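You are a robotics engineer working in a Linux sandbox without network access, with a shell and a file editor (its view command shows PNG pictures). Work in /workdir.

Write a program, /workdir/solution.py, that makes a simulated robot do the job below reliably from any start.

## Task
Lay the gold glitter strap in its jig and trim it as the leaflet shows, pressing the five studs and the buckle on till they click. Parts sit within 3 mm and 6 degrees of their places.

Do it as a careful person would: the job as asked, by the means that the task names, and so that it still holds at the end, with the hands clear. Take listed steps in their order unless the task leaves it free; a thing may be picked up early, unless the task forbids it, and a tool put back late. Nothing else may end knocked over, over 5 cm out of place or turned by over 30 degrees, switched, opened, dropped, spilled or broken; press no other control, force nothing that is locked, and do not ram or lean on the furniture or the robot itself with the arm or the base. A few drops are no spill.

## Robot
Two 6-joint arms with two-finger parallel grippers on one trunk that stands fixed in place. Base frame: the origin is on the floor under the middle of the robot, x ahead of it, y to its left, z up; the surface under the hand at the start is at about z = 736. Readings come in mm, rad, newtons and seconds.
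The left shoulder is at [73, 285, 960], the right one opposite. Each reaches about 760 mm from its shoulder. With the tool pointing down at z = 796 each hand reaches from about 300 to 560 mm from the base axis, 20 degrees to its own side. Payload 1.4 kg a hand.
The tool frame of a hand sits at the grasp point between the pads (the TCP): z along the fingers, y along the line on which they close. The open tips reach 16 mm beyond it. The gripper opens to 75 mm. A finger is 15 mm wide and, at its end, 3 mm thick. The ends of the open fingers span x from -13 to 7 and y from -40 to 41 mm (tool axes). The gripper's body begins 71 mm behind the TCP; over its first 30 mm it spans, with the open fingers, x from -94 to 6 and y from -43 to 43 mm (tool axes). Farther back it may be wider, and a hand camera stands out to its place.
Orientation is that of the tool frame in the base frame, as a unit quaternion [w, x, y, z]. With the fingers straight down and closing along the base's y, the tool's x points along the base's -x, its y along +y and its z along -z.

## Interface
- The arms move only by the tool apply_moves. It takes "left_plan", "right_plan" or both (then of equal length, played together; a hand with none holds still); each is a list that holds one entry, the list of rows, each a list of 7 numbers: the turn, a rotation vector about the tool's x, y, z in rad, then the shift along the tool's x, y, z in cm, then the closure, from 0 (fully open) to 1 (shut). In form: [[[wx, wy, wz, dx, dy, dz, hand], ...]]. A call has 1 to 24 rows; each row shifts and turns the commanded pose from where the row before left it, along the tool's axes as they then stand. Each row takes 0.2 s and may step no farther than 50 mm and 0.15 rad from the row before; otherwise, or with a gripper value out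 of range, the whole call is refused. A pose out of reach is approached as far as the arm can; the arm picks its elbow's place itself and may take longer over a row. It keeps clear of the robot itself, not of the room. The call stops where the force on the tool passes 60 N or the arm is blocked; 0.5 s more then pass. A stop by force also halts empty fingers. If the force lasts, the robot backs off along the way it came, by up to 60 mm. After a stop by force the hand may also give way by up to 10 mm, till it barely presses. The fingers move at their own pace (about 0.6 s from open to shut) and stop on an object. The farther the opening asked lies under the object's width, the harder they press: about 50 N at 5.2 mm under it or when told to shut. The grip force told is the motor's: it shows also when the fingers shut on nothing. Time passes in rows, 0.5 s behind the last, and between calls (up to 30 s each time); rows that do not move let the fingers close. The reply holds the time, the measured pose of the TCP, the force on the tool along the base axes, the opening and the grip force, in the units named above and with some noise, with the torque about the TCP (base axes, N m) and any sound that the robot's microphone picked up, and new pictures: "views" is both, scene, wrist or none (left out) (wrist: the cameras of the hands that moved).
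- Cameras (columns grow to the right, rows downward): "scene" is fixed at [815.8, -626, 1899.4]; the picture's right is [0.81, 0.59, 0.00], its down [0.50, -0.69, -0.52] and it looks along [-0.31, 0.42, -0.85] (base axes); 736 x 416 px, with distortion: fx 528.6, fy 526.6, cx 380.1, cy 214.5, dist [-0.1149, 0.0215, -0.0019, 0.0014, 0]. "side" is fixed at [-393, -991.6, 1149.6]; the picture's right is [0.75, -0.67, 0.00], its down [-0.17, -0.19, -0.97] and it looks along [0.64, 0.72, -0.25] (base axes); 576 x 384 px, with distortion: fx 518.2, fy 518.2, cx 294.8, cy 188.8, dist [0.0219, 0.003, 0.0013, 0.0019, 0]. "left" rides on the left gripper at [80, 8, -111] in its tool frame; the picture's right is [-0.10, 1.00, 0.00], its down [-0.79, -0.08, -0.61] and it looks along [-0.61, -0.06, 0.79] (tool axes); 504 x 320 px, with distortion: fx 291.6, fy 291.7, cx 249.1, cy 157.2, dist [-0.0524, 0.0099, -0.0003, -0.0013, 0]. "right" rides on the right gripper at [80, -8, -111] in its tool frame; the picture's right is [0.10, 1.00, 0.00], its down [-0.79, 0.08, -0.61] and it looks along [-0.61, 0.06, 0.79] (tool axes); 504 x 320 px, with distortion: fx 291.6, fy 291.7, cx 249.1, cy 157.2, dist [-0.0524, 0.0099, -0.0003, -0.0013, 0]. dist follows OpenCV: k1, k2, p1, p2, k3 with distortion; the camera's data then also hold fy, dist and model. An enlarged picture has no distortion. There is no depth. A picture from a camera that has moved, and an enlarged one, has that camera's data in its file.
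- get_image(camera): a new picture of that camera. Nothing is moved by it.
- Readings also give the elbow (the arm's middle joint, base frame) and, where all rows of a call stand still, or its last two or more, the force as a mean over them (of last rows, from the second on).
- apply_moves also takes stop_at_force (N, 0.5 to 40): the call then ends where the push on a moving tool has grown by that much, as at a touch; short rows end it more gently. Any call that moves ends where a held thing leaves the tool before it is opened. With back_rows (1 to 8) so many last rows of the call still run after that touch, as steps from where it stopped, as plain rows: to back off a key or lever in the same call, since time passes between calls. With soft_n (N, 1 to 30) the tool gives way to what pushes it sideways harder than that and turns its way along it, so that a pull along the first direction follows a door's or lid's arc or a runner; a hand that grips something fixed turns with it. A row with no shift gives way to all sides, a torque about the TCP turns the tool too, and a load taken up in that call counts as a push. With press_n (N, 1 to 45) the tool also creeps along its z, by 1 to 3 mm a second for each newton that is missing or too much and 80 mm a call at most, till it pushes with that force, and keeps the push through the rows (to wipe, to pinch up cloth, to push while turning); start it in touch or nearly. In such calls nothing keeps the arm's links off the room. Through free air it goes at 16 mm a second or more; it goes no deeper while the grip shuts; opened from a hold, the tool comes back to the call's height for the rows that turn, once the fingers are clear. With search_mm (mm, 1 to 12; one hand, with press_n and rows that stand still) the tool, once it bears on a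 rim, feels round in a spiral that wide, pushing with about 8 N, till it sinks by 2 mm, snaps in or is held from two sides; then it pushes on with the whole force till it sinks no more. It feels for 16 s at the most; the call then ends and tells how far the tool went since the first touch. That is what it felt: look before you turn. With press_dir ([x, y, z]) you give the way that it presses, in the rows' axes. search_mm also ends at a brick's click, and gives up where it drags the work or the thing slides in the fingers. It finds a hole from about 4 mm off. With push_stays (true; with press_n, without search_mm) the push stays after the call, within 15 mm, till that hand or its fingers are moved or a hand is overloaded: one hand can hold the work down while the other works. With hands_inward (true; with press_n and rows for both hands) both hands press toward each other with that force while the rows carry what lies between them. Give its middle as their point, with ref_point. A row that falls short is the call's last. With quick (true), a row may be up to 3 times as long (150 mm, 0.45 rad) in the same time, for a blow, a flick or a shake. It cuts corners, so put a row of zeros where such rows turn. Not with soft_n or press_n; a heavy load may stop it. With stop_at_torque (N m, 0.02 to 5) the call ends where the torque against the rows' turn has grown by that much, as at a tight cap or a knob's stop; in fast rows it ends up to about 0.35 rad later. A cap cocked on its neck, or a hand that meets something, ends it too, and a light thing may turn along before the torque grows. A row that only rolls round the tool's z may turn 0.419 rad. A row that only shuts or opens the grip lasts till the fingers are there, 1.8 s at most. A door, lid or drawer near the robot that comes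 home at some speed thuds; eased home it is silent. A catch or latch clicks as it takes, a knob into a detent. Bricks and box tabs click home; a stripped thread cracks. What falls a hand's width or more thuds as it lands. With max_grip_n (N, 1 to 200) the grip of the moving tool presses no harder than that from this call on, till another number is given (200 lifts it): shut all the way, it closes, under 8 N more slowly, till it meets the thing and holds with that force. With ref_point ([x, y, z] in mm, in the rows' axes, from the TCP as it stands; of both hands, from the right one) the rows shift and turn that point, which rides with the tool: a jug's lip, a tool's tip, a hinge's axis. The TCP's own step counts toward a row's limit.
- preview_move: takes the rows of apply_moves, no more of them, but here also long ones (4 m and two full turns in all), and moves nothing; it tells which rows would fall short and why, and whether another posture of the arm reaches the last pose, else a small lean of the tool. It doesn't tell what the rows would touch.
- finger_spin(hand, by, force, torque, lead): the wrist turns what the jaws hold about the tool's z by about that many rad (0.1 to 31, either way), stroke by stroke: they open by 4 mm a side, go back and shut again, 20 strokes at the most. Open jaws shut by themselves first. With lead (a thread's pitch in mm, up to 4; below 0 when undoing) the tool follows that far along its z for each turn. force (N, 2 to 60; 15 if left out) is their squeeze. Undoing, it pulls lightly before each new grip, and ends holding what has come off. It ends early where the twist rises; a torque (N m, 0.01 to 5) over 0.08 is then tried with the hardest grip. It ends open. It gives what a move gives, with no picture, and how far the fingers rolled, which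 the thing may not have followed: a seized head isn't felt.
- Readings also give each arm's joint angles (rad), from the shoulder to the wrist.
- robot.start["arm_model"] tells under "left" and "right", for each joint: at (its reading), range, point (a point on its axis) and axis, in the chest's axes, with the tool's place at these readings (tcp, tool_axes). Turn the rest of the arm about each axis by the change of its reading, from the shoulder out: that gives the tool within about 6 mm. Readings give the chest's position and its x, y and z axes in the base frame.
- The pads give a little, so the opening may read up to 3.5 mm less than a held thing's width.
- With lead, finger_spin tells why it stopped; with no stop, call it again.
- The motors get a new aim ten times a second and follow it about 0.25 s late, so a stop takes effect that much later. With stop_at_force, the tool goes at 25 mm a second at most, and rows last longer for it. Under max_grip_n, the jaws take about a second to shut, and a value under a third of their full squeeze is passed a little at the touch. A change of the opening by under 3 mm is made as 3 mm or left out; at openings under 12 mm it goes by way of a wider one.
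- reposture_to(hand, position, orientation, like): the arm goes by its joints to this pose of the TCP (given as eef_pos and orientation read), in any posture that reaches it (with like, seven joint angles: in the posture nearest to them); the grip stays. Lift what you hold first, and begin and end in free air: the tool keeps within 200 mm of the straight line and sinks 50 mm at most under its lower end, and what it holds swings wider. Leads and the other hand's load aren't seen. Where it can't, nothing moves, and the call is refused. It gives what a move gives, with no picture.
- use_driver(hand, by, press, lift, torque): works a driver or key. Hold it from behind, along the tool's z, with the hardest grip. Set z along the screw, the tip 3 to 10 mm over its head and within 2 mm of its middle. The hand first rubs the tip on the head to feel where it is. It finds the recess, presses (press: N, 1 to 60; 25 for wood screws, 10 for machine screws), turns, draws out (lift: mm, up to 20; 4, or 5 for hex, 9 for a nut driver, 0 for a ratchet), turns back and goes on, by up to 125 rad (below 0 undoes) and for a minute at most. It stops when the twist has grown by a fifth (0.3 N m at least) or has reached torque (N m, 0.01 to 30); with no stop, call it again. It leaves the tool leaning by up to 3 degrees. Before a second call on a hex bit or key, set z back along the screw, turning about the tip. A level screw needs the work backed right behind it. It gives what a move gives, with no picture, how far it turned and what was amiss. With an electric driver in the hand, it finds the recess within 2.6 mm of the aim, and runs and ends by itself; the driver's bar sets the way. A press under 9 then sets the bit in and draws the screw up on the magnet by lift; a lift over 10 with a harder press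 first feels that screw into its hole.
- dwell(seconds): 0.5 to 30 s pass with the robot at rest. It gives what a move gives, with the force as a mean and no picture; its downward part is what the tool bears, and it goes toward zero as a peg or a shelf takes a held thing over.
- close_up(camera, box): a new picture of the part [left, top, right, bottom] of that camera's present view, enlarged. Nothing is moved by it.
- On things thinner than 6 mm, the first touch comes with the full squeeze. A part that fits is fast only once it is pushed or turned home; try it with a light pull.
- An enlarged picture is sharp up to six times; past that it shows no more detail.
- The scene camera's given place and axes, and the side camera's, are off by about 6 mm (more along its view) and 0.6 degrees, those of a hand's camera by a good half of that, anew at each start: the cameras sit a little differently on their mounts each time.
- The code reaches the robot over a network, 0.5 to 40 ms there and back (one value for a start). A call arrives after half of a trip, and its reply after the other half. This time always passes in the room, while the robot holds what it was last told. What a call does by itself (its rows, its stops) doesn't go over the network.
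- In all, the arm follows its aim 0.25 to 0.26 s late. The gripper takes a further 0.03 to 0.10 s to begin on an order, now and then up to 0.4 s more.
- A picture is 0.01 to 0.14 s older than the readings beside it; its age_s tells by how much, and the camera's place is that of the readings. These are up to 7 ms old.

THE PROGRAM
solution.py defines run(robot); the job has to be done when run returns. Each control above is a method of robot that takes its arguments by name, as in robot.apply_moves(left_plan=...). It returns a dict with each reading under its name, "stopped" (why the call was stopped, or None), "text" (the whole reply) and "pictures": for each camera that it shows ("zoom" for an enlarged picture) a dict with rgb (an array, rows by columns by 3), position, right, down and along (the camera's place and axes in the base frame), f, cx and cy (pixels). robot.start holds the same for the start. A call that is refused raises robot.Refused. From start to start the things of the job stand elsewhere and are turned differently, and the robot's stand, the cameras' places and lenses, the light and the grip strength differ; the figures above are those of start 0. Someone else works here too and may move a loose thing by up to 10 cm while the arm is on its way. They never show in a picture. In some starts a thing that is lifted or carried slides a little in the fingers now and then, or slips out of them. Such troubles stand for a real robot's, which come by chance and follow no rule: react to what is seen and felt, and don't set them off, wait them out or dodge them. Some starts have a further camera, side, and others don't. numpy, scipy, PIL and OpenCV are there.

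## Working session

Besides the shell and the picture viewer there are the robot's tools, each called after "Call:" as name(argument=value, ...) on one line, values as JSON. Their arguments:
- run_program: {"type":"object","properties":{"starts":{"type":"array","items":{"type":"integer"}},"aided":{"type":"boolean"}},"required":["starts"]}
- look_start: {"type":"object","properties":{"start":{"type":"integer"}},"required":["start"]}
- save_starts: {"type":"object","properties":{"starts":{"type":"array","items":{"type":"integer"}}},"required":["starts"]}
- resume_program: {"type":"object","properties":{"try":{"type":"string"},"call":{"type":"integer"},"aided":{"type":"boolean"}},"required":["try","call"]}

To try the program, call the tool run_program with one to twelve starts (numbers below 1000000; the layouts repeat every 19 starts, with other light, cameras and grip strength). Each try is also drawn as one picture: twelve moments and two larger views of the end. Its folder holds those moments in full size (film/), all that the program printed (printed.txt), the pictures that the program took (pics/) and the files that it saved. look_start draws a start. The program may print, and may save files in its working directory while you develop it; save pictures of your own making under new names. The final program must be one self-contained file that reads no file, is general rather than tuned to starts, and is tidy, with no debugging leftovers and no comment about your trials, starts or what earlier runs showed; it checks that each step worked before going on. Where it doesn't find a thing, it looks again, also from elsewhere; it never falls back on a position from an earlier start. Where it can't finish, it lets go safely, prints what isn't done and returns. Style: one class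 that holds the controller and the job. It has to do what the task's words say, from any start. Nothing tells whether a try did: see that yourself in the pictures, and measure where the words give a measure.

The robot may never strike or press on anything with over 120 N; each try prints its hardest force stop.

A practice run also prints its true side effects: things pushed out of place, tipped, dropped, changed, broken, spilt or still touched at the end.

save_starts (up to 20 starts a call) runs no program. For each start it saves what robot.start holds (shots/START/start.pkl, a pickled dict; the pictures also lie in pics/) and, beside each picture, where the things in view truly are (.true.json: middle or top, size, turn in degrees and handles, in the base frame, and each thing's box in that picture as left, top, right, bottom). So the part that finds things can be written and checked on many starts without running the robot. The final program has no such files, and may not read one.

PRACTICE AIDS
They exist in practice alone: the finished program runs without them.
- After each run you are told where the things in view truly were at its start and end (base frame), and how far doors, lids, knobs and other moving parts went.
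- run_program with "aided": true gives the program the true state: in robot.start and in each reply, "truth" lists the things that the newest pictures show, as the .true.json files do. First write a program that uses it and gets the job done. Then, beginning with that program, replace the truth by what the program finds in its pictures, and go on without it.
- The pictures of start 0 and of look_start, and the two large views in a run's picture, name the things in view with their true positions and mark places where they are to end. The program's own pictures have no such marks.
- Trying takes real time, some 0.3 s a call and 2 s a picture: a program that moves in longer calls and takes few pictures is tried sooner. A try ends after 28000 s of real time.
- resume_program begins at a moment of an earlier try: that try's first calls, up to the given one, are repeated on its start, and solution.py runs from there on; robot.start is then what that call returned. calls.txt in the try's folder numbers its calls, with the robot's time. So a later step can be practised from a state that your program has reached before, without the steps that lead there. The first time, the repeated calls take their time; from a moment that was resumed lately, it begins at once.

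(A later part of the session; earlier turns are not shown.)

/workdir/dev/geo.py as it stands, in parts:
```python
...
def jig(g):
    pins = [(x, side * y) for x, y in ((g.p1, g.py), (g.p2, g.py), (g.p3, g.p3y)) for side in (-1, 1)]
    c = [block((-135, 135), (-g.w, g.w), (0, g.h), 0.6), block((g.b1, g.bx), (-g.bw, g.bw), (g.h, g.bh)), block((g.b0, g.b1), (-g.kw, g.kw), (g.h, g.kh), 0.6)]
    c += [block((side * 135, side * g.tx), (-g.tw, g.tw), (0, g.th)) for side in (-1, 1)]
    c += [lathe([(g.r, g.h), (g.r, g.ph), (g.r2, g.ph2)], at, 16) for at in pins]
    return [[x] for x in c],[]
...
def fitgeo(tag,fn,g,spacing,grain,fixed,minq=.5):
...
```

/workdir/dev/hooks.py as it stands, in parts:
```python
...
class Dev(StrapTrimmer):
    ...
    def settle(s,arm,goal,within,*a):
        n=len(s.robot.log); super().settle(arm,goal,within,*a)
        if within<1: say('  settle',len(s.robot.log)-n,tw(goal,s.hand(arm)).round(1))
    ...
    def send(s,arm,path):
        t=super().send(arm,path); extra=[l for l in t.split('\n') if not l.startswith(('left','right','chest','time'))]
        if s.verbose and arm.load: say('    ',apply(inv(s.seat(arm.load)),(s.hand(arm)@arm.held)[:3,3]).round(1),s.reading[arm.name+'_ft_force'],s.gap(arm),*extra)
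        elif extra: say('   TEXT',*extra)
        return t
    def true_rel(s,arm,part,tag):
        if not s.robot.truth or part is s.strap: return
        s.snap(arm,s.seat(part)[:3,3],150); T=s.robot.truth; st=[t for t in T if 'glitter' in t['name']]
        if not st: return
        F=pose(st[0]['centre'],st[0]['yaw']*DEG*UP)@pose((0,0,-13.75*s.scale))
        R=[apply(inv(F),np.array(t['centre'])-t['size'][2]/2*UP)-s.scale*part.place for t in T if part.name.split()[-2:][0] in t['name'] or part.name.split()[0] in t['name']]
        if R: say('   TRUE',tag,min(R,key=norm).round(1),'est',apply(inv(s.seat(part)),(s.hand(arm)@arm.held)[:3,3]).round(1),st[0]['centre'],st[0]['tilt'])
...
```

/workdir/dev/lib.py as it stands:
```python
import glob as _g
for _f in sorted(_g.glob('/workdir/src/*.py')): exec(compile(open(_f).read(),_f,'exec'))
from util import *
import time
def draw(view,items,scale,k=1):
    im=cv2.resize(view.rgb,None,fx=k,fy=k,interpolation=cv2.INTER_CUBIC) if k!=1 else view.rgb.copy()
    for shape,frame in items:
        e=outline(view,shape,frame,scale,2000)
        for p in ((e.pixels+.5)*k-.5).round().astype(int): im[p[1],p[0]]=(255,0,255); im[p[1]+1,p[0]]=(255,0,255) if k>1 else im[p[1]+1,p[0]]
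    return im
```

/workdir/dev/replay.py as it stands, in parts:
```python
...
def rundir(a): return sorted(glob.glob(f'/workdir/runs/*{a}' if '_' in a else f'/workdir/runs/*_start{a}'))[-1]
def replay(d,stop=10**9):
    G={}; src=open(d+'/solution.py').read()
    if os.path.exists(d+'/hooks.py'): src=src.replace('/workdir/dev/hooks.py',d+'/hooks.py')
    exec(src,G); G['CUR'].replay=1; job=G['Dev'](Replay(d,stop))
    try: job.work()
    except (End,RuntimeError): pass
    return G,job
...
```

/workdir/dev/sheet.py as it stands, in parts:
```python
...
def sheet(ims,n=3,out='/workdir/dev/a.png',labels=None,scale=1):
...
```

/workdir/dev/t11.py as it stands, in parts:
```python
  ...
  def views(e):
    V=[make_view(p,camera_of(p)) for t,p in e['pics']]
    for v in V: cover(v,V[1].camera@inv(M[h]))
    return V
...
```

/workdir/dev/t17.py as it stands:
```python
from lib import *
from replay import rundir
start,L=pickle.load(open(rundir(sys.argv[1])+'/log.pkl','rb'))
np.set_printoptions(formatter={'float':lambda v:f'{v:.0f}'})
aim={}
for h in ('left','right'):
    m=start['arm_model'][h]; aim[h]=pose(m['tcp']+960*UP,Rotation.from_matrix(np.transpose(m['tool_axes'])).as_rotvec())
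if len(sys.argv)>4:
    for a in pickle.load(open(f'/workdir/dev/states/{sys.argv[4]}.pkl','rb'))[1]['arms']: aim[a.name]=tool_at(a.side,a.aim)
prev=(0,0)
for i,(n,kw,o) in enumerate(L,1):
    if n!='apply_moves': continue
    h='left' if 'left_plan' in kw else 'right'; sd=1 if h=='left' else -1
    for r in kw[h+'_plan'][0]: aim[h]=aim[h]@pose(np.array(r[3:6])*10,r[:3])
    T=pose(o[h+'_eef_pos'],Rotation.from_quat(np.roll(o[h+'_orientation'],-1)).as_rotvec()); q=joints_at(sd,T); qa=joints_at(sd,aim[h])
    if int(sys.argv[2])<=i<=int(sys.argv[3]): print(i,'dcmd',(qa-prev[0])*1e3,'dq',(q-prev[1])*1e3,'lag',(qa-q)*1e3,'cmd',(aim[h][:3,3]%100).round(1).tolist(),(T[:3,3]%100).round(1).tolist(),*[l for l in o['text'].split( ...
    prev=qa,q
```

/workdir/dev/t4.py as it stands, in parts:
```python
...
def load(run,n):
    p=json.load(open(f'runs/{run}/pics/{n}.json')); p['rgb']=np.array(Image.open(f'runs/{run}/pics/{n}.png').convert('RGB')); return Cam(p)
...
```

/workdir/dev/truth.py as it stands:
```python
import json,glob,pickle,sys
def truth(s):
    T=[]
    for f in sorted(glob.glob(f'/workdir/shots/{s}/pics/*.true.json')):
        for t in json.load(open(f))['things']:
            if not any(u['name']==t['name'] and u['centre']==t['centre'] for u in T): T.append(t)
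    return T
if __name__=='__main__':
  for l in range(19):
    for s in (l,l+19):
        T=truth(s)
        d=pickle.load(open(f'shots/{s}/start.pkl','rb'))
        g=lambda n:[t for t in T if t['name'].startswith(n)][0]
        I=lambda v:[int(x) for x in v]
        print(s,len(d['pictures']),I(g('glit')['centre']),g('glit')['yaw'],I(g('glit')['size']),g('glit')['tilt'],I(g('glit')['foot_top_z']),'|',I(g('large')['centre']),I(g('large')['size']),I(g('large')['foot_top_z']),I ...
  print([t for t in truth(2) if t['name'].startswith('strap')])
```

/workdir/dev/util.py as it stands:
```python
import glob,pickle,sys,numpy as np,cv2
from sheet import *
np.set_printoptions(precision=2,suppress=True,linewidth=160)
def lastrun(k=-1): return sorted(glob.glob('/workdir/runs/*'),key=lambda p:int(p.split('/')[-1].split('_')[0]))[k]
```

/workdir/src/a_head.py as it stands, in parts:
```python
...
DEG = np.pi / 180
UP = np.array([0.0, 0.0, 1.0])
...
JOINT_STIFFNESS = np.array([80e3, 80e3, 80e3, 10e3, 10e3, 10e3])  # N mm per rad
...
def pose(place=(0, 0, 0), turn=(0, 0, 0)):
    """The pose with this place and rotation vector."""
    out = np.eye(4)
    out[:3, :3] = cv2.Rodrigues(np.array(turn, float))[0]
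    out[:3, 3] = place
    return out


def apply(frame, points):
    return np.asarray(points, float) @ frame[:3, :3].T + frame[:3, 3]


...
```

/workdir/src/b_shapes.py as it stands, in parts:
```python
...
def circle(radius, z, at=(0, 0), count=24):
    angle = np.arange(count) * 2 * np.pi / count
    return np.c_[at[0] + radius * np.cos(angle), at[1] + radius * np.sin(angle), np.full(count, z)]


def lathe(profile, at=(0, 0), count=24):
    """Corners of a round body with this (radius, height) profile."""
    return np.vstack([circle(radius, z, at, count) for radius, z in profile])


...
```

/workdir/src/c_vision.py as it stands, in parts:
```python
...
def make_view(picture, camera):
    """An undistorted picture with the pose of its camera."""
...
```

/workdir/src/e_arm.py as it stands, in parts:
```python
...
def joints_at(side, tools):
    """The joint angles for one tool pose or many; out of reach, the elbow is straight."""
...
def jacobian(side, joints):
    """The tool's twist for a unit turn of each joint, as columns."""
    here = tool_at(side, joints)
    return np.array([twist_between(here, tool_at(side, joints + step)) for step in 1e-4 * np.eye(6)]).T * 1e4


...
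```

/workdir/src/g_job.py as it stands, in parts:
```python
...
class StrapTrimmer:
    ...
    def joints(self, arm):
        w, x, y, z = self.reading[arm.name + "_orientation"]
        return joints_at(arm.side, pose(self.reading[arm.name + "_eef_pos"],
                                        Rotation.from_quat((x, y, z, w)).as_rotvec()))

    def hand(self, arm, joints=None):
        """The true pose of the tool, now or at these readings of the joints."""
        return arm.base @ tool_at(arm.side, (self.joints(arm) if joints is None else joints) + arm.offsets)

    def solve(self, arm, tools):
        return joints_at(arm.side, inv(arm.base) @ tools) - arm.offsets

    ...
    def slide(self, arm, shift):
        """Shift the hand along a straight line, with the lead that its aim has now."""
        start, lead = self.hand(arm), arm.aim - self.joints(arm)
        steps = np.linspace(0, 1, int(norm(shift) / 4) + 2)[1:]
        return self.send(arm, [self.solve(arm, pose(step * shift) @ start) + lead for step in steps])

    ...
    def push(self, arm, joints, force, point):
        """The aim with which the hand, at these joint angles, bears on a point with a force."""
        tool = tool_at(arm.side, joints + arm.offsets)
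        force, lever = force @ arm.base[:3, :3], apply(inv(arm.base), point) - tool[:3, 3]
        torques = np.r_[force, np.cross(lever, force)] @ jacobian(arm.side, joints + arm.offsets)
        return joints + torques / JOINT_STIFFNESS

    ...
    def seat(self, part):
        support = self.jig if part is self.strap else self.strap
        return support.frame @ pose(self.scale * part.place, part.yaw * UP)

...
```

```bash
cd /workdir; cat > dev/t18.py <<'E'
from lib import *
s,L=pickle.load(open('/workdir/runs/019_start11/log.pkl','rb'))
O=[l[2] for l in L[19:] if l[0]=='apply_moves']
for name,c in (('top',lambda z:z>805),('mid',lambda z:794<z<805),('low',lambda z:z<794)):
    A=[]
    for o in O:
        if c(o['right_eef_pos'][2]):
            T=pose(o['right_eef_pos'],Rotation.from_quat(np.roll(o['right_orientation'],-1)).as_rotvec()); q=joints_at(-1,T)
            A.append(-np.r_[o['right_ft_force'],np.array(o['right_wrist_torque'])*1e3]@jacobian(-1,q)/JOINT_STIFFNESS*1e3)
    print(name,np.mean(A,0).round(),(np.std(A,0)/len(A)**.5).round())
E
python3 dev/t18.py; python3 dev/t17.py 019_start11 27 42 016_start11_430 | cut -d']' -f3-
```

```text
top [ -4.  -2.  -1.   3. -15.   1.] [ 1.  2.  3. 18.  3.  3.]
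mid [-11.  -1. -10. -87. -35.  -4.] [ 1.  1.  2. 16.  4.  2.]
low [-11.  -3. -11. -76. -34.  -4.] [ 1.  1.  2. 13.  3.  2.]
 lag [-2 -0 -20 -38 -31 -2] cmd [83.4, 12.6, 15.5] [67.5, 6.9, 12.8]
 lag [-8 22 -17 -75 -39 -2] cmd [83.3, 12.9, 87.4] [61.4, 7.3, 96.1]
 lag [-11 16 -21 -50 -50 2] cmd [82.2, 6.5, 86.1] [61.1, 5.9, 91.5]
 lag [-11 13 -26 -85 -48 -3] cmd [90.4, 14.4, 88.3] [61.4, 6.2, 91.6]
 lag [-5 11 -21 -84 -24 -6] cmd [84.3, 19.4, 88.9] [60.9, 7.1, 91.6]
 lag [-6 12 -10 -54 -27 -2] cmd [76.2, 11.4, 86.6] [60.7, 7.2, 91.9]
 lag [-9 10 -17 -69 -36 -1] cmd [83.3, 12.9, 87.4] [61.1, 6.9, 91.1]
 lag [-2 1 -23 -34 -26 -1] cmd [81.9, 12.5, 15.5] [66.8, 6.5, 12.5]
 lag [-8 24 -21 -69 -30 0] cmd [81.8, 12.9, 87.4] [61.4, 6.4, 95.7]
 lag [-12 21 -22 -48 -44 3] cmd [80.7, 6.4, 86.1] [60.8, 5.9, 93.0]
 lag [-10 14 -25 -84 -42 -2] cmd [89.0, 14.4, 88.4] [61.2, 5.8, 92.2]
 lag [-6 15 -24 -79 -17 -5] cmd [82.8, 19.3, 88.9] [60.8, 7.2, 92.5]
 lag [-5 17 -15 -46 -23 -2] cmd [74.7, 11.4, 86.6] [60.4, 7.1, 92.4]
 lag [-10 14 -17 -68 -30 2] cmd [81.8, 12.9, 87.4] [60.6, 6.9, 92.1]
 lag [-3 -9 -13 -43 -24 -1] cmd [81.9, 12.5, 15.5] [66.2, 6.2, 10.5]
 lag [-7 11 -6 -81 -34 -1] cmd [81.8, 12.9, 87.4] [61.2, 6.5, 94.1]
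```

```bash
cd /workdir && cat > dev/exp.py <<'E'
def experiment(s):
    arm=[a for a in s.arms if a.load][0]; part=arm.load; seat=s.seat(part); H=s.hand(arm); c0=(H@arm.held)[:3,3]
    rel=lambda: apply(inv(seat),(s.hand(arm)@arm.held)[:3,3]).round(1)
    at=lambda p: pose(apply(seat,p)-c0)@H
    fz=lambda: s.reading[arm.name+'_ft_force'][2]
    D=circle(1,0,count=4)
    for off in [(0,0),(0,-1),(2,0),(0,2),(-2,-2),(3,-3),(-3,2)]:
        s.send(arm,[s.joints(arm)]); s.slide(arm,35*UP); s.settle(arm,at((*off,16)),2.5); s.settle(arm,at((*off,10)),2); top=rel()
        lead=arm.aim-s.joints(arm); q=s.solve(arm,at((*off,5))); pt=apply(seat,(0,0,5))
        s.send(arm,[q+lead,s.push(arm,q,-4*UP,pt),s.push(arm,q,-7*UP,pt)]); print(off,top,rel(),fz(),end=' ')
        F=np.ones(4)
        for k in range(24):
            if rel()[2]<5 and k%4==0 and k: break
            i=k%4; r=1.5+k/16
            s.send(arm,[s.push(arm,q,f-7*UP,pt) for f in (.7*(F[i-1]*D[i-1]+F[i]*D[i]),F[i]*D[i])])
            if i==0: print('\n    ',F.round(1),end='')
            print(rel(),end='')
            F[i]+=np.clip(0.2*(r-rel()@D[i]),-1,1)
        s.send(arm,[s.push(arm,q,-7*UP,pt)]); print(' end',rel(),fz(),s.reading.get('heard'))
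    s.true_rel(arm,part,''); print(TR[-1],[t for t in TR if 'TEXT' in t])
E
echo 016_start11_430 > dev/queue.txt
```

```text
(no output)
```

Call:
resume_program(try="016_start11", call=430, aided=true)

```text
start 11: the program ran to its end; ended at 747 s after 188 calls; force stops 0; side effects: wj trim teal0 is still touched; picture: runs/022_start11/film.png
truly, at the start (base frame, mm): glitter strap middle [270.0, 237.0, 770.0], turned 136.0 degrees; large petal ring middle [455.0, 119.0, 748.0], turned -151.0 degrees; small petal ring middle [307.0, -295.0, 748.0], turned 176.0 degrees; yellow bead stud middle [438.0, -170.0, 750.0], turned 165.0 degrees; teal jewel stud middle [327.0, 21.0, 750.0], turned 133.0 degrees; teal jewel stud middle [507.0, -55.0, 750.0], turned -87.0 degrees; red jewel stud middle [282.0, -75.0, 750.0], turned 148.0 degrees; red jewel stud middle [340.0, -165.0, 750.0], turned -134.0 degrees; trim buckle middle [456.0, -57.0, 748.0], turned 144.0 degrees; strap leaflet middle [652.0, -49.0, 886.0], turned -88.0 degrees
truly, at the end (base frame, mm): glitter strap middle [386.0, -23.0, 780.0], turned -88.0 degrees; large petal ring middle [386.0, -37.0, 775.0], turned 91.0 degrees; small petal ring middle [386.0, -37.0, 783.0], turned -179.0 degrees; yellow bead stud middle [386.0, -37.0, 795.0], turned 44.0 degrees; teal jewel stud middle [387.0, 7.0, 784.0], turned -31.0 degrees; teal jewel stud middle [507.0, -55.0, 750.0], turned -87.0 degrees; red jewel stud middle [282.0, -75.0, 750.0], turned 148.0 degrees; red jewel stud middle [340.0, -165.0, 750.0], turned -134.0 degrees; trim buckle middle [456.0, -57.0, 748.0], turned 144.0 degrees; strap leaflet middle [652.0, -49.0, 886.0], turned -88.0 degrees
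6 -0.1  7.4] 5.4 None
(2, 0) [ 3.2 -1.5  9.6] [3.9 0.8 2. ] 3.7 
     [1. 1. 1. 1.][4.7 0.4 1.9][4.2 1.1 1.7][1.9 0.1 2.1][3.4 0.3 2.5] end [3.6 0.6 2.3] 4.3 None
(0, 2) [-1.   2.9  9.8] [0.4 3.  7.3] 7.1 
     [1. 1. 1. 1.][1.6 3.9 7.5][1.5 4.3 7.4][-0.3  3.1  7.8][-0.8  2.1  7.6]
     [1.  0.5 1.3 1.8][1.  3.4 7.5][0.7 4.1 7.3][-1.   2.5  7.6][-0.3  1.8  7.4]
     [ 1.1 -0.   1.4  2.5][1.6 3.8 7.5][0.7 3.4 7.3][-0.8  2.4  7.5][-0.5  0.9  7.9]
     [ 1.2 -0.3  1.7  3.1][1.4 3.2 7.3][-0.   2.9  7.5][-1.5  2.5  7.9][-0.7 -0.4  7.1]
     [ 1.4 -0.4  1.9  3.5][1.8 3.4 7.1][0.6 3.5 7.4][-1.2  2.7  7.9][-1.1 -0.4  7.9]
     [ 1.5 -0.6  2.2  4. ][1.8 3.3 7.2][-0.5  2.2  7.6][-1.7  2.2  7.5][-0.9 -1.   7.8] end [-0.2  2.3  7.2] 8.4 None
(-2, -2) [-2.3 -3.5  8.9] [-0.8 -2.1  7.7] 6.5 
     [1. 1. 1. 1.][ 0.2 -1.8  7.5][ 0.  -1.5  7.5][-1.3 -2.6  7.3][-1.2 -3.   7.3]
     [1.3 1.6 1.1 0.7][ 0.1 -1.6  7.4][ 0.  -1.1  7.7][-1.7 -2.5  7.5][-1.1 -3.1  7.3]
     [1.6 2.2 1.1 0.5][ 0.6 -2.1  7.2][ 0.4 -0.8  7.6][-1.2 -1.8  7.7][-0.3 -2.   7.2]
     [1.9 2.8 1.3 0.5][ 0.7 -1.7  7.4][0.5 1.2 7.1][-1.4 -0.5  7.5][-0.5 -0.3  7.5]
     [2.2 3.  1.5 1. ][ 1.5 -0.2  7.3][0.7 1.3 7.5][-2.5 -1.   7.7][-1.4 -1.3  7.5]
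     [2.4 3.2 1.5 1.2][ 1.2 -0.5  7.5][0.5 1.6 7.4][-2.2 -1.2  7.3][-1.6 -2.2  7.4] end [-1.  -0.1  7.5] 6.3 None
(3, -3) [ 2.5 -2.3 11.3] [ 4.3 -2.4  7.5] 5.9 
     [1. 1. 1. 1.][ 4.8 -2.8  7.1][ 4.4 -2.   7.3][ 2.6 -3.4  7.4][ 4.3 -2.7  7.2]
     [0.3 1.7 1.8 0.8][ 4.6 -2.2  7.5][ 4.7 -1.5  7.2][ 2.4 -3.3  7.6][ 2.9 -3.3  7.6]
     [-0.2  2.4  2.7  0.5][ 3.5 -2.5  7.2][ 4.4 -1.1  7.3][ 1.1 -4.   7.4][ 3.  -3.3  7.3]
     [-0.5  3.   3.3  0.3][ 3.4 -2.8  7.1][ 4.7 -1.   7.3][ 0.6 -3.5  7.7][ 3.7 -2.2  7.2]
     [-0.8  3.7  3.9  0.4][ 2.9 -2.3  7.4][4.9 1.1 7.2][-3.5 -0.3  7.1][2.4 0.1 2. ] end [2.6 0.4 1.8] 5.4 None
(-3, 2) [-2.5  1.   9.9] [-0.3  2.1  7.1] 5.7 
     [1. 1. 1. 1.][0.1 2.1 7.3][-0.   2.5  7.1][-2.   0.9  7.4][-1.3  1.   7.3]
     [1.3 0.8 0.9 1.5][0.3 2.  7.4][-0.4  2.2  7.4][-2.3  0.9  7.5][-2.   0.4  7.5]
     [1.6 0.7 0.8 2. ][0.2 1.6 7.1][-0.3  2.7  7.5][-1.9  1.1  7.2][-2.2 -0.2  7.4]
     [1.9 0.6 0.9 2.4][0.6 2.2 7.2][-0.7  2.2  7.4][-1.7  1.4  7.3][-1.9 -1.4  7.6]
     [2.3 0.6 1.  2.6][0.5 2.  7.1][-0.2  2.6  7.4][-2.7  0.8  7.3][-1.9 -0.6  7.4]
     [2.7 0.6 1.  3. ][1.3 1.5 7. ][-0.5  2.2  7.2][-2.1  1.   7.7][-2.  -1.8  7.6] end [-0.4  1.9  7.3] 6.3 None
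188 TRUE [-3.9 2. 6.8] est [-0.4 1.9 7.3] [386.0, -23.0, 780.0] 0 []
real 1264 cpu 1
```

```bash
cd /workdir; head -12 runs/022_start11/printed.txt | cut -c1-200; ls -la --time-style=full-iso runs/011_start*/log.pkl runs/011_start*/solution.py | awk '{print $7,$9}' | sort | cut -c1-8,19-
```

```text
016_start11_430
(0, 0) [0.7 0.7 9.4] [2.8 0.1 2. ] 5.2 
     [1. 1. 1. 1.][3.8 0.6 2. ][3.4 1.1 2.1][ 0.8 -0.9  2.3][ 1.2 -0.8  2.5] end [ 1.7 -0.5  2. ] 6.0 None
(0, -1) [-0.9  0.  11.7] [1.4 0.5 7.5] 5.1 
     [1. 1. 1. 1.][2.  0.5 7.5][1.5 0.8 7.5][-0.2 -0.3  7.5][ 0.  -0.9  7.6]
     [0.9 1.2 1.3 1.2][1.5 0.4 7.2][1.8 1.1 7.2][-0.7 -0.3  7.7][ 0.2 -1.2  7.4]
     [1.  1.3 1.5 1.3][1.9 0.6 7.3][1.7 1.  7.4][-1.1 -0.7  7.7][ 0.9 -0.1  7.8]
     [1.  1.5 1.7 1.7][1.8 0.9 7.6][1.8 1.4 7.6][-1.3 -0.8  7.8][-0.2 -1.5  7.7]
     [1.1 1.7 1.9 1.9][2.2 0.7 7.4][1.7 1.5 7.1][-1.5 -0.7  7.6][-0.  -2.2  7.6]
     [1.1 1.9 2.2 2. ][1.5 0.1 7.3][1.7 1.5 7.4][-1.6 -0.8  7.6][-0.6 -1.9  7.9] end [ 0.6 -0.1  7.4] 5.4 None
(2, 0) [ 3.2 -1.5  9.6] [3.9 0.8 2. ] 3.7 
     [1. 1. 1. 1.][4.7 0.4 1.9][4.2 1.1 1.7][1.9 0.1 2.1][3.4 0.3 2.5] end [3.6 0.6 2.3] 4.3 None
03:01:30 runs/011_start6/solution.py
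03:01:33 runs/011_start3/solution.py
03:01:34 runs/011_start5/solution.py
03:01:35 runs/011_start7/solution.py
03:01:41 runs/011_start6/log.pkl
03:01:44 runs/011_start3/log.pkl
03:01:45 runs/011_start0/solution.py
03:01:45 runs/011_start5/log.pkl
03:01:46 runs/011_start4/solution.py
03:01:47 runs/011_start7/log.pkl
03:01:48 runs/011_start1/solution.py
03:01:49 runs/011_start8/solution.py
03:01:55 runs/011_start0/log.pkl
03:01:56 runs/011_start4/log.pkl
03:01:58 runs/011_start1/log.pkl
03:01:59 runs/011_start8/log.pkl
03:01:59 runs/011_start2/solution.py
03:02:00 runs/011_start9/solution.py
03:02:07 runs/011_start2/log.pkl
03:02:08 runs/011_start9/log.pkl
```

```bash
cd /workdir
cat > dev/t19.py <<'E'
from replay import *
G,job=replay(rundir('016_start11'))
F={}
for l in G['FITS']:
    t=l.tag.split()
    if t[1]!='jig':
        for v in l.views: del v.tones
        l.shape=None; F[int(t[0]),t[1]]=l
pickle.dump(F,open('dev/fits16.pkl','wb'))
K=[k for k in F if k[1]=='see']; print([k[0] for k in K])
sheet([F[k,'see'].views[0].rgb for k in (199,256,296,362,K[-2][0],K[-1][0])],3)
E
python3 dev/t19.py; cat dev/geo.py | head -70
```

```text
[95, 98, 103, 196, 199, 204, 254, 256, 261, 292, 296, 308, 359, 362, 368, 447, 449, 454, 520, 522, 528, 576, 578, 583, 639, 644, 653]
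from lib import *
from truth import truth
def jig(g):
    pins = [(x, side * y) for x, y in ((g.p1, g.py), (g.p2, g.py), (g.p3, g.p3y)) for side in (-1, 1)]
    c = [block((-135, 135), (-g.w, g.w), (0, g.h), 0.6), block((g.b1, g.bx), (-g.bw, g.bw), (g.h, g.bh)), block((g.b0, g.b1), (-g.kw, g.kw), (g.h, g.kh), 0.6)]
    c += [block((side * 135, side * g.tx), (-g.tw, g.tw), (0, g.th)) for side in (-1, 1)]
    c += [lathe([(g.r, g.h), (g.r, g.ph), (g.r2, g.ph2)], at, 16) for at in pins]
    return [[x] for x in c],[]
gj=dict(p1=-108,py=25,p2=66,p3=109.2,p3y=18,w=40,h=10,bx=112,bw=14,bh=22,b0=-128,b1=-116,kw=24,kh=28,tx=157,tw=12,th=2,r=4,ph=25,r2=2,ph2=28)
def strap(g):
    angle = np.linspace(-90, 90, 13) * DEG
    rim = np.r_[np.c_[115-g.e + g.e * np.cos(angle), g.w * np.sin(angle)], [(-115, g.w), (-115, -g.w)]]
    posts = [(x, 0) for x in (g.f,g.a,g.b,g.c,g.d)] + [(g.bx, -g.by), (g.bx, g.by)]
    clouds = [np.array([(x*(1-i/115), y*(1-i/20), z) for x, y in rim for z,i in ((0,g.i0),(g.m,0), (g.h,g.i1))], float)]
    clouds += [lathe([(g.r, g.h), (g.r, top - 1), (g.r-1, top)], at, 12) for at, top in zip(posts, [g.t] + [g.s] * 4+[g.s2]*2)]
    return [[x] for x in clouds], [circle(g.wr, g.h+.1, at) for at in posts]
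gs=dict(e=30,w=20,f=14,a=-50,b=-26,c=54,d=78,bx=-88,by=11,h=4.5,r=2.5,t=27.5,s=11.5,s2=11.5,wr=5,wz=4.6,i0=.1,i1=1,m=3.3)
def stud(g): return [[lathe([(g.r,0),(g.r,g.h)])],[lathe([(g.r1,g.h),(g.r2,g.h2),(g.r3,g.h3)])]],[]
gt=dict(r=7.5,h=7.5,r1=7,r2=6,h2=10.5,r3=3.5,h3=13)
def ring(g):
    return [[lathe([(g.r-g.c,0),(g.r,g.c),(g.r,g.h-g.c),(g.r-g.c,g.h)],at[:2],20) for at in circle(g.d,0,count=6)]+[lathe([(g.d,0),(g.d,g.h)])]],[circle(g.hr,g.h)]
def buckle(g):
    rim=lambda i,z:np.vstack([circle(g.r-i,z,(a*(g.l-g.r),b*(g.w-g.r)),16) for a in (-1,1) for b in (-1,1)])
    return [[np.vstack([rim(1,0),rim(0,1),rim(0,g.h-1),rim(1,g.h)])]],[circle(g.hr,g.h,(0,y)) for y in (-g.hy,g.hy)]+[np.array([(a*g.s0,-g.sw,g.h),(a*g.s1,-g.sw,g.h),(a*g.s1,g.sw,g.h),(a*g.s0,g.sw,g.h)]) for a in (-1,1)]
gb=dict(r=6,l=17,w=23,h=8,hr=4,hy=11,s0=5,s1=12.5,sw=17.5)
def verts(fn,g):
    b,l=fn(Record(**g)); return np.vstack([c for x in b for c in x]+list(l))
def data(tag):
    D=[]
    for s in (6,9,12,1,14):
        L=pickle.load(open(f'runs/006_start{s}/log.pkl','rb')); T=L[0][1]['truth']; sc=T[0]['size'][0]/230; z=T[1]['foot_top_z'][0]; j=L[-1][1]
        for cam in ('scene','side'):
            V=[make_view(r['pictures']['zoom'],camera_of(r['pictures']['zoom'])) for t,r,_,_ in L if t.startswith(f'zoom {cam} {tag}')]
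            if tag=='jig': F=pose([j[0],j[1],z],[0,0,j[2]*DEG])
            else:
                t=[t for t in T if tag in t['name']][0]; F=pose(np.array(t['centre'])-UP*t['size'][2]/2,[0,0,t['yaw']*DEG])
            D.append(Record(V=V,F=F,s=sc,n=f'{s}{cam}'))
    return D
def fitgeo(tag,fn,g,spacing,grain,fixed,minq=.5):
    D=data(tag); keys=list(g); g0=dict(g)
    S=make_shape(*fn(Record(**g)),spacing)
    sp=[6]*3+[.02,.02,.1] if tag!='strap' else [6]*3+[.1]*3
    for d in D:
        G=[nudged(d.F,[0,0,0,0,0,a*DEG]) for a in (range(-7,8) if tag=='jig' else (0,))]
        f=max([locate(d.V[k:]+d.V[:k],S,G,d.s,40,sp,grain,2) for k in range(len(d.V))],key=lambda f:f.quality); d.F=d.P=f.frame; d.q=f.quality
    for it in range(6):
        S=make_shape(*fn(Record(**g)),spacing); C=verts(fn,g)
        dC=np.array([verts(fn,{**g,k:g[k]+.01})-C for k in keys])*100
        n=len(keys); H=np.diag([1e6 if k in fixed else 1. for k in keys]); b=H@np.array([g0[k]-g[k] for k in keys])
        for d in D:
            f=refine(d.V,S,d.F,d.s,d.P,sp,grain*(1 if it<3 else .7)); d.F=f.frame; d.q=f.quality
            if d.q<minq: continue
            A=[];y=[]
            for v in d.V:
                e=outline(v,S,d.F,d.s)
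                if len(e.points)<15: continue
                P=apply(d.F,e.points); dep=apply(inv(v.camera),P)[:,2]; span=max(2,round(grain*(1.3 if it<3 else .7)*v.f/np.median(dep)))
                off,cl=nearest_edges(v,e,span)
                sh=np.c_[v.f*e.across,-((e.pixels-v.middle)*e.across).sum(1)]/dep[:,None]@v.camera[:3,:3].T
                X=e.points/d.s; idx=[norm(S.points-x,axis=1).argmin() for x in X]; al=S.along[idx]
                rel=C[None]-X[:,None]; t=(rel*al[:,None]).sum(2); on=norm(rel-t[...,None]*al[:,None],axis=2)<1e-3
                i=np.where(on&(t>0),t,1e9).argmin(1); j=np.where(on&(t<0),-t,1e9).argmin(1); r=np.arange(len(X)); u=(-t[r,j]/(t[r,i]-t[r,j]))[None,:,None]
                dX=(dC[:,i]*u+dC[:,j]*(1-u))*d.s@d.F[:3,:3].T
                w=np.sqrt(e.weight*cl/(1+(off/(.45*span))**2)**2)
                A.append(np.c_[(dX*sh).sum(2).T,sh,np.cross(P-d.F[:3,3],sh)]*w[:,None]); y.append(off*w)
            A=np.vstack(A);y=np.concatenate(y); N=A.T@A; N[n:,n:]+=np.diag(1/np.square(sp)); r=A.T@y
            H+=N[:n,:n]-N[:n,n:]@inv(N[n:,n:])@N[n:,:n]; b+=r[:n]-N[:n,n:]@inv(N[n:,n:])@r[n:]
        for k,x in zip(keys,np.linalg.solve(H,b)): g[k]+=x
    print(tag,' '.join(f'{k}={g[k]:.2f}±{e:.2f}' for k,e in zip(keys,np.sqrt(np.diag(inv(H))))),[round(float(d.q),2) for d in D])
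    return D,S
```

View /workdir/dev/a.png

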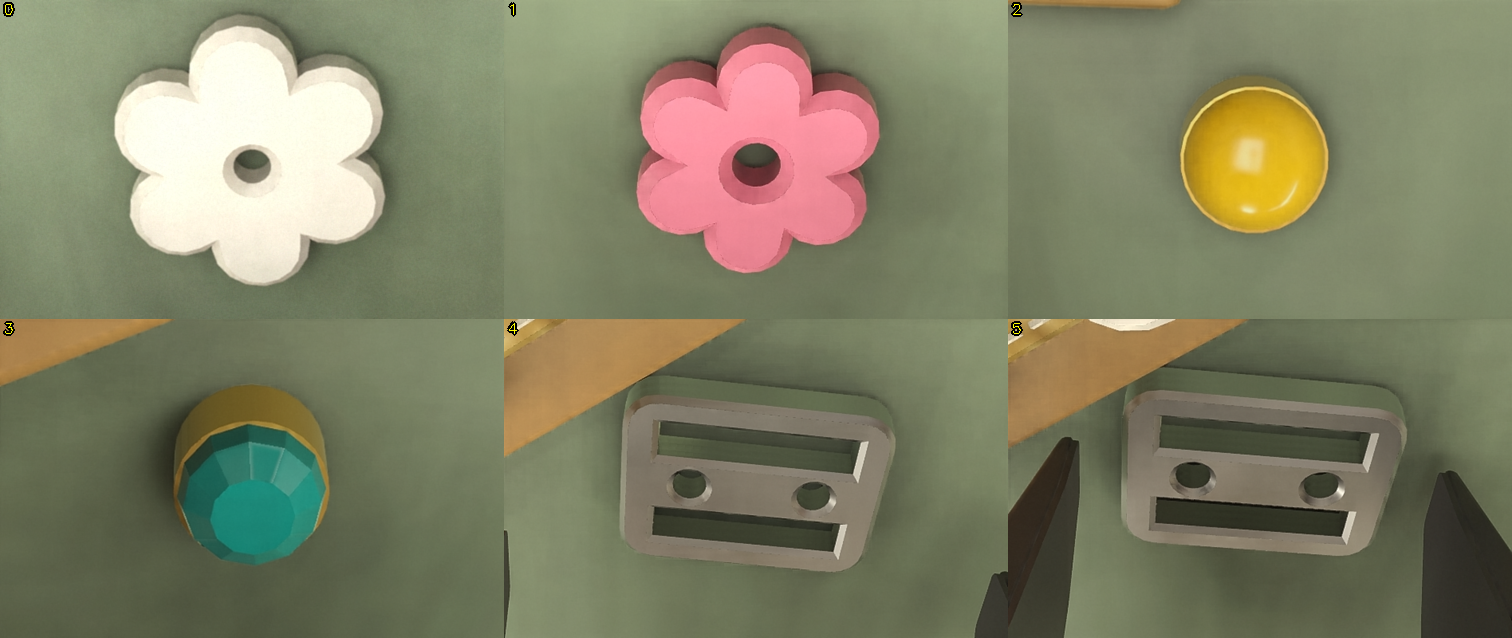

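```bash
cd /workdir; cat > dev/geo2.py <<'E'
import geo
from geo import *
F=pickle.load(open('dev/fits16.pkl','rb'))
R={'white':(196,238),'pink':(254,280),'yellow':(292,343),'jewel':(359,622),'buckle':(639,727)}
def data(tag):
    D=[]
    for (n,k),l in F.items():
        if (R[tag][0]<=n<=R[tag][1] and k in('see','load')) if tag in R else (k=='seat' and n>200 or k!='seat' and n<117):
            V=[]
            for v in l.views:
                w=make_view(dict(rgb=v.rgb,f=v.f,cx=v.middle[0],cy=v.middle[1]),v.camera); w.cover=v.cover; V.append(w)
            D.append(Record(V=V,F=l.fit.frame,s=l.scale,n=f'{n}{k}',k=k))
    if tag in R: D=[d for i,d in enumerate(D) if d.k=='see' or D[i-2].k=='see']
    return D
geo.data=data
ms=make_shape
def ring(g):
    d=g.R-g.r
    return [[lathe([(g.r-g.b,0),(g.r,g.bh),(g.r,g.h-g.ch),(g.r-g.c,g.h)],at[:2],20) for at in circle(d,0,count=6)]+[lathe([(g.R*.6,0),(g.R*.6,g.h)])]],[circle(g.hr,g.h)]
def stud(g): return [[lathe([(g.r,0),(g.r,g.h)],count=36)],[lathe([(g.r1,g.h),(g.r2,g.h2),(g.r3,g.h3)])]],[]
def buckle(g):
    rim=lambda i,z:np.vstack([circle(g.r-i,z,(a*(g.l-g.r),b*(g.w-g.r)),16) for a in (-1,1) for b in (-1,1)])
    return [[np.vstack([rim(0,0),rim(0,g.h-g.ch),rim(g.c,g.h)])]],[circle(g.hr,g.h,(0,y)) for y in (-g.hy,g.hy)]+[np.array([(a*g.s0,-g.sw,g.h),(a*g.s1,-g.sw,g.h),(a*g.s1,g.sw,g.h),(a*g.s0,g.sw,g.h)]) for a in (-1,1)]
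ims=[]
geo.make_shape=lambda *a:ms(*a,creases=True)
loc=locate
geo.locate=lambda V,S,G,s,r,sp,gr,t:loc(V,S,[pose(d*V[0].camera[:3,2])@G[0] for d in (0,-2,2,-4,4)],s,3,sp,gr,5)
for tag,fn,g,fx in (('white',ring,dict(R=23,r=8.2,b=1.3,bh=2,c=1.3,ch=2,h=8,hr=4.6),['R','h']),('pink',ring,dict(R=16,r=5.8,b=1.2,bh=2,c=1.2,ch=2,h=8,hr=4.6),['R','h']),
   ('jewel',stud,dict(r=7.5,h=8,r1=6.9,r2=6.4,h2=10.4,r3=3.7,h3=13),['r']),('buckle',buckle,dict(r=6,l=17,w=23,h=8,hr=3.9,hy=11,s0=5.1,s1=12.4,sw=18,c=1,ch=1),['w'])):
    D,S=fitgeo(tag,fn,g,.7,.45,fx,.2)
    for d in (D[1],D[2],D[-1]): ims.append(draw(d.V[0],[(S,d.F)],d.s))
sheet(ims,3)
E
sed -n '71,90p' dev/geo.py | head -5;  python3 dev/geo2.py
```

```text
if __name__=='__main__':
    ims=[]
    D,S=fitgeo('jig',jig,gj,3,2.0,[],.35);D,S=fitgeo('jig',jig,gj,1,1.0,[],.45); ims+=[draw(D[i].V[k],[(S,D[i].F)],D[i].s) for i,k in ((6,0),(7,2))]
    D,S=fitgeo('strap',strap,gs,1,.8,[],.55); ims+=[draw(D[i].V[k],[(S,D[i].F)],D[i].s) for i,k in ((7,1),(1,1))]
    sheet(ims[:2],2); ims=[]; sys.exit()
white R=23.00±0.00 r=8.31±0.02 b=1.30±1.00 bh=1.35±0.08 c=1.60±0.02 ch=1.94±0.05 h=8.00±0.00 hr=4.71±0.04 [0.53, 0.51, 0.5, 0.44, 0.41]
pink R=16.00±0.00 r=5.79±0.01 b=1.20±1.00 bh=1.42±0.06 c=1.57±0.02 ch=1.75±0.03 h=8.00±0.00 hr=4.72±0.02 [0.55, 0.49, 0.5, 0.41, 0.45]
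jewel r=7.50±0.00 h=7.90±0.05 r1=6.99±0.01 r2=6.47±0.01 h2=10.36±0.06 r3=3.94±0.01 h3=12.86±0.07 [0.56, 0.63, 0.67, 0.57, 0.59, 0.62, 0.64, 0.69, 0.69, 0.63, 0.59, 0.6, 0.65, 0.56, 0.49, 0.63, 0.62, 0.68, 0.63, 0.53]
buckle r=6.07±0.07 l=17.02±0.07 w=23.00±0.00 h=7.07±0.08 hr=3.97±0.02 hy=10.99±0.03 s0=4.55±0.04 s1=13.02±0.07 sw=17.97±0.03 c=1.00±0.02 ch=1.13±0.05 [0.6, 0.64, 0.69, 0.71, 0.68]
```

View /workdir/dev/a.png

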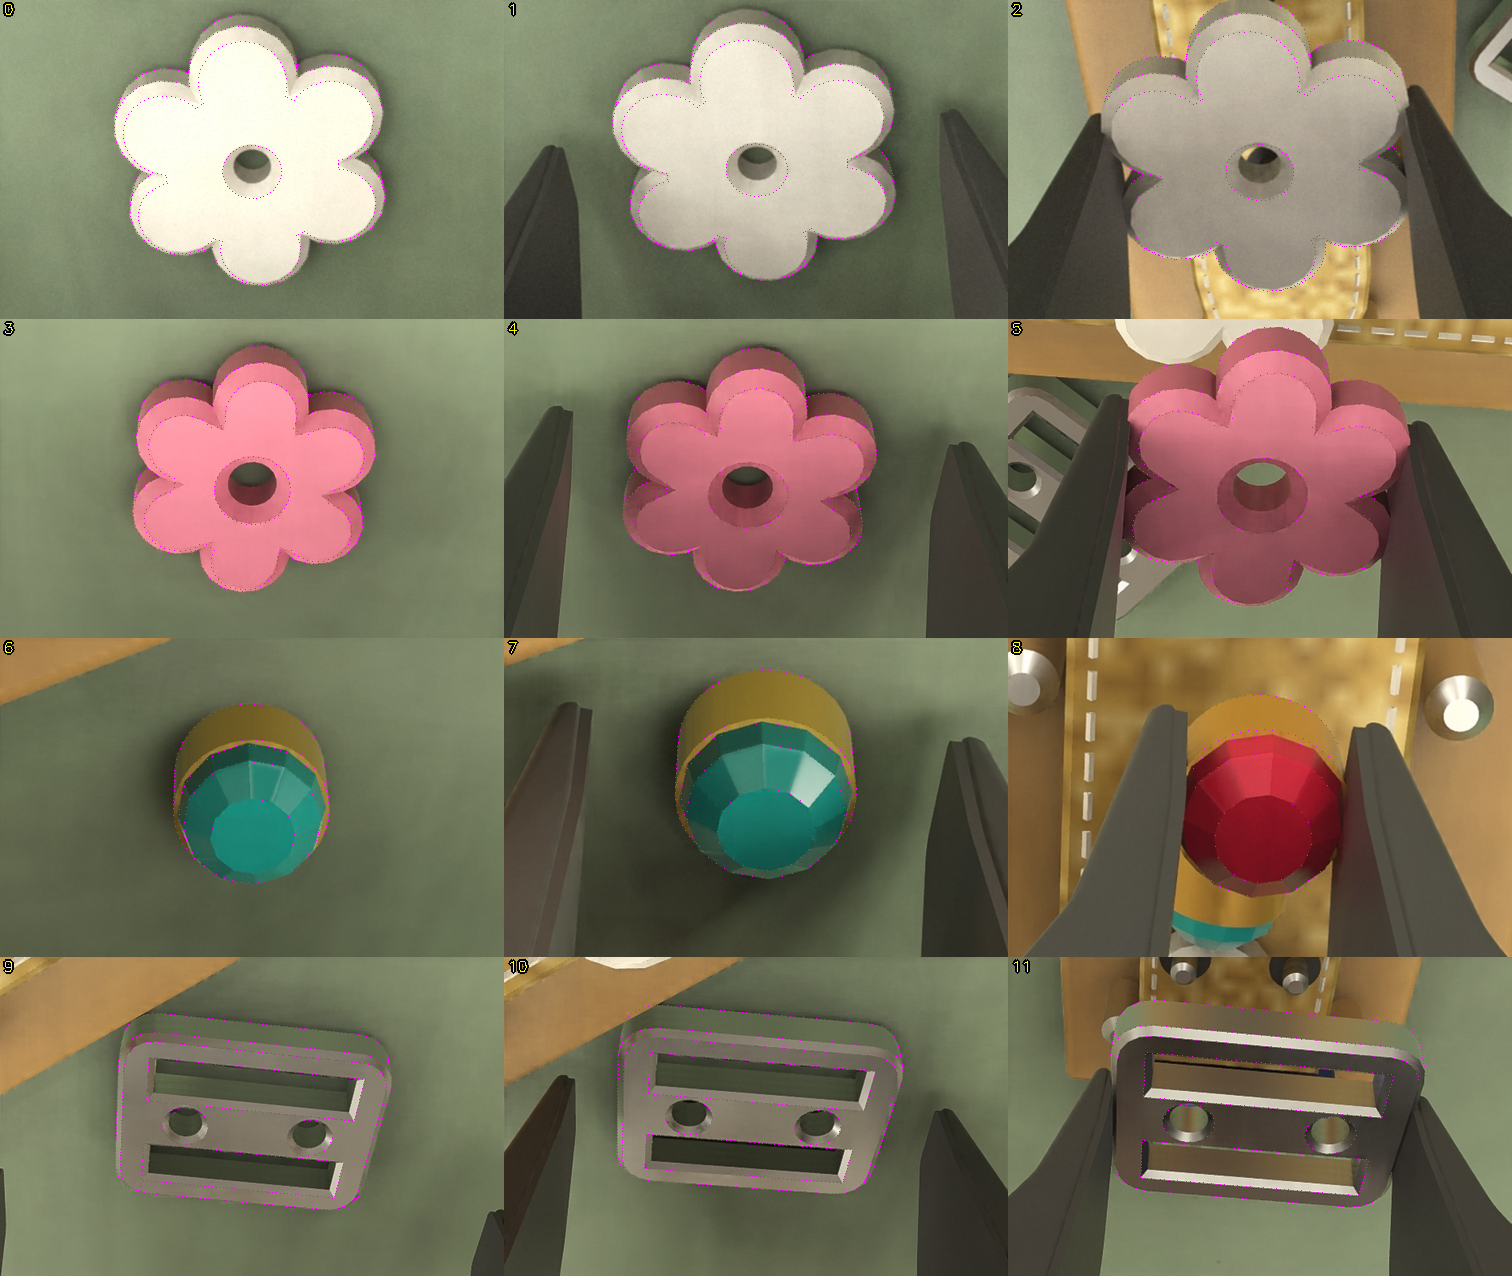

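```bash
cd /workdir; python3 - <<'E'
s=open('dev/geo2.py').read()
s=s[:s.index('for tag,fn,g,fx')]+'''
def dome(g): return [[lathe([(g.r,0),(g.r,g.h)],count=36)],[lathe([(g.r1*np.cos(a),g.h+g.hh*np.sin(a)) for a in np.linspace(0,1.4,6)])]],[]
D,S=fitgeo('yellow',dome,dict(r=7.5,h=8,r1=7.1,hh=5),.7,.45,['r'],.2)
for d in (D[1],D[2],D[-1]): ims.append(draw(d.V[0],[(S,d.F)],d.s))
geo.make_shape=ms
def strap(g):
    angle = np.linspace(-90, 90, 11) * DEG
    rim = np.r_[np.c_[g.L-g.e + g.e * np.cos(angle), g.w * np.sin(angle)], [(-115, g.w), (-115, -g.w)]]
    posts = [(x, 0) for x in (g.f,g.a,g.b,g.c,g.d)] + [(g.bx, -g.by), (g.bx, g.by)]
    clouds = [np.array([(x*(1-i/115), y*(1-i/20), z) for x, y in rim for z,i in ((g.z0,0),(g.m,0), (g.h,g.i1))], float)]
    T=list(zip(posts, [g.t] + [g.s] * 4+[g.s2]*2))
    clouds += [lathe([(g.r, g.h), (g.r, top - g.ch), (g.rt, top)], at, 12) for at, top in T]
    return [[x] for x in clouds], [circle(g.wr, g.wz, at) for at in posts]+[circle(g.rt,top+.01,at,12) for at,top in T]
D,S=fitgeo('strap',strap,dict(L=115,e=30,w=20,f=14,a=-50,b=-26,c=54,d=78,bx=-88,by=11,h=4.4,r=2.5,t=27.5,s=11.5,s2=11.5,wr=5.1,wz=4.6,z0=0,i1=.9,m=3.3,ch=1,rt=1.5),.8,.55,['a','d','wz'],.5)
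for i in (2,9,14): ims.append(draw(D[i].V[0],[(S,D[i].F)],D[i].s))
sheet(ims,3)
'''
open('dev/geo3.py','w').write(s)
E
python3 dev/geo3.py
```

```text
yellow r=7.50±0.00 h=8.16±0.29 r1=7.19±0.01 hh=4.97±0.35 [0.48, 0.78, 0.86, 0.8, 0.55]
strap L=114.59±0.23 e=29.89±0.33 w=19.92±0.06 f=13.97±0.12 a=-50.00±0.00 b=-26.01±0.11 c=53.97±0.06 d=78.00±0.00 bx=-87.95±0.12 by=11.05±0.06 h=4.60±0.40 r=2.53±0.02 t=27.52±0.49 s=11.39±0.40 s2=11.32±0.40 wr=5.10±1.00 wz=4.60±0.00 z0=0.16±0.44 i1=1.11±0.27 m=3.38±0.45 ch=1.52±0.13 rt=1.58±0.02 [0.52, 0.57, 0.57, 0.58, 0.61, 0.67, 0.62, 0.59, 0.48, 0.48, 0.47, 0.47, 0.44, 0.48, 0.48, 0.48, 0.51, 0.51, 0.52, 0.5, 0.5, 0.71, 0.66, 0.64, 0.67, 0.53, 0.53, 0.62, 0.51, 0.51, 0.51, 0.51, 0.57, 0.76, 0.76, 0.75, 0.78, 0.79]
```

View /workdir/dev/a.png

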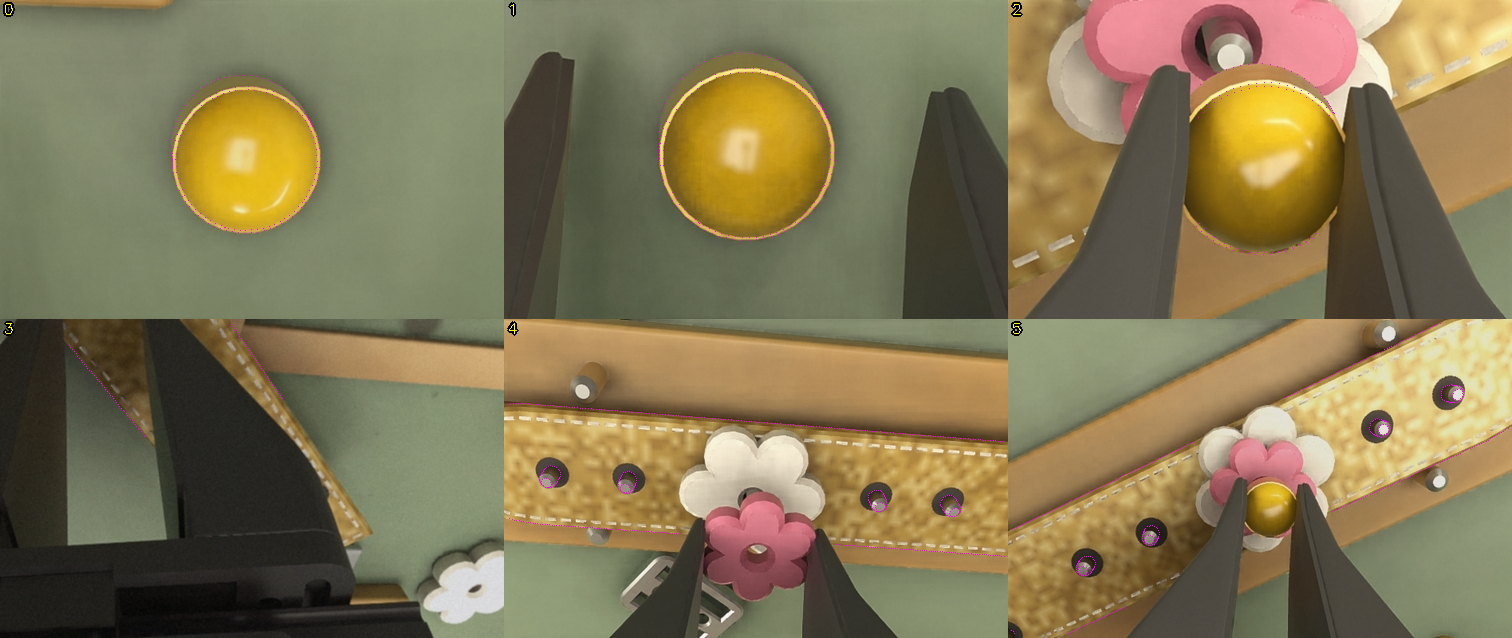

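```bash
cd /workdir; sed -i "s/h=4.4,r=2.5,t=27.5,s=11.5,s2=11.5,wr=5.1,wz=4.6,z0=0,i1=.9,m=3.3,ch=1,rt=1.5),.8,.55,\['a','d','wz'\]/h=4,r=2.5,t=27.3,s=11.2,s2=11.2,wr=5.1,wz=4.4,z0=0,i1=.9,m=3.1,ch=1.3,rt=1.5),.8,.55,['a','d','h']/" dev/geo3.py; python3 dev/geo3.py; python3 - <<'E'
import sys; sys.path.insert(0,'dev')
from truth import truth
import numpy as np
R=[]
for s in range(19):
    T=truth(s); g=lambda n:[t for t in T if t['name'].startswith(n)][0]['size']; k=g('glit')[0]/230
    R.append(np.array([g('glit')[2],g('large')[2],g('yell')[2],g('teal')[2],g('trim')[2],g('teal')[0]])/k)
print(np.mean(R,0),np.std(R,0)/19**.5)
E
```

```text
yellow r=7.50±0.00 h=8.16±0.29 r1=7.19±0.01 hh=4.97±0.35 [0.48, 0.78, 0.86, 0.8, 0.55]
strap L=114.60±0.23 e=29.89±0.33 w=19.92±0.06 f=13.96±0.12 a=-50.00±0.00 b=-26.02±0.11 c=53.97±0.06 d=78.00±0.00 bx=-87.95±0.12 by=11.05±0.06 h=4.00±0.00 r=2.52±0.02 t=26.97±0.35 s=10.85±0.14 s2=10.76±0.13 wr=5.10±1.00 wz=4.40±1.00 z0=-0.40±0.25 i1=1.12±0.27 m=2.83±0.21 ch=1.58±0.14 rt=1.57±0.02 [0.54, 0.57, 0.56, 0.58, 0.6, 0.67, 0.61, 0.59, 0.5, 0.49, 0.46, 0.48, 0.45, 0.5, 0.45, 0.49, 0.5, 0.52, 0.52, 0.48, 0.49, 0.71, 0.65, 0.66, 0.67, 0.53, 0.52, 0.62, 0.51, 0.51, 0.51, 0.52, 0.57, 0.76, 0.76, 0.76, 0.78, 0.79]
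[27.57447713  7.9850447  12.93446876 12.93446876  7.9850447  14.96115121] [0.07226635 0.07090791 0.05250677 0.05250677 0.07090791 0.0562577 ]
```

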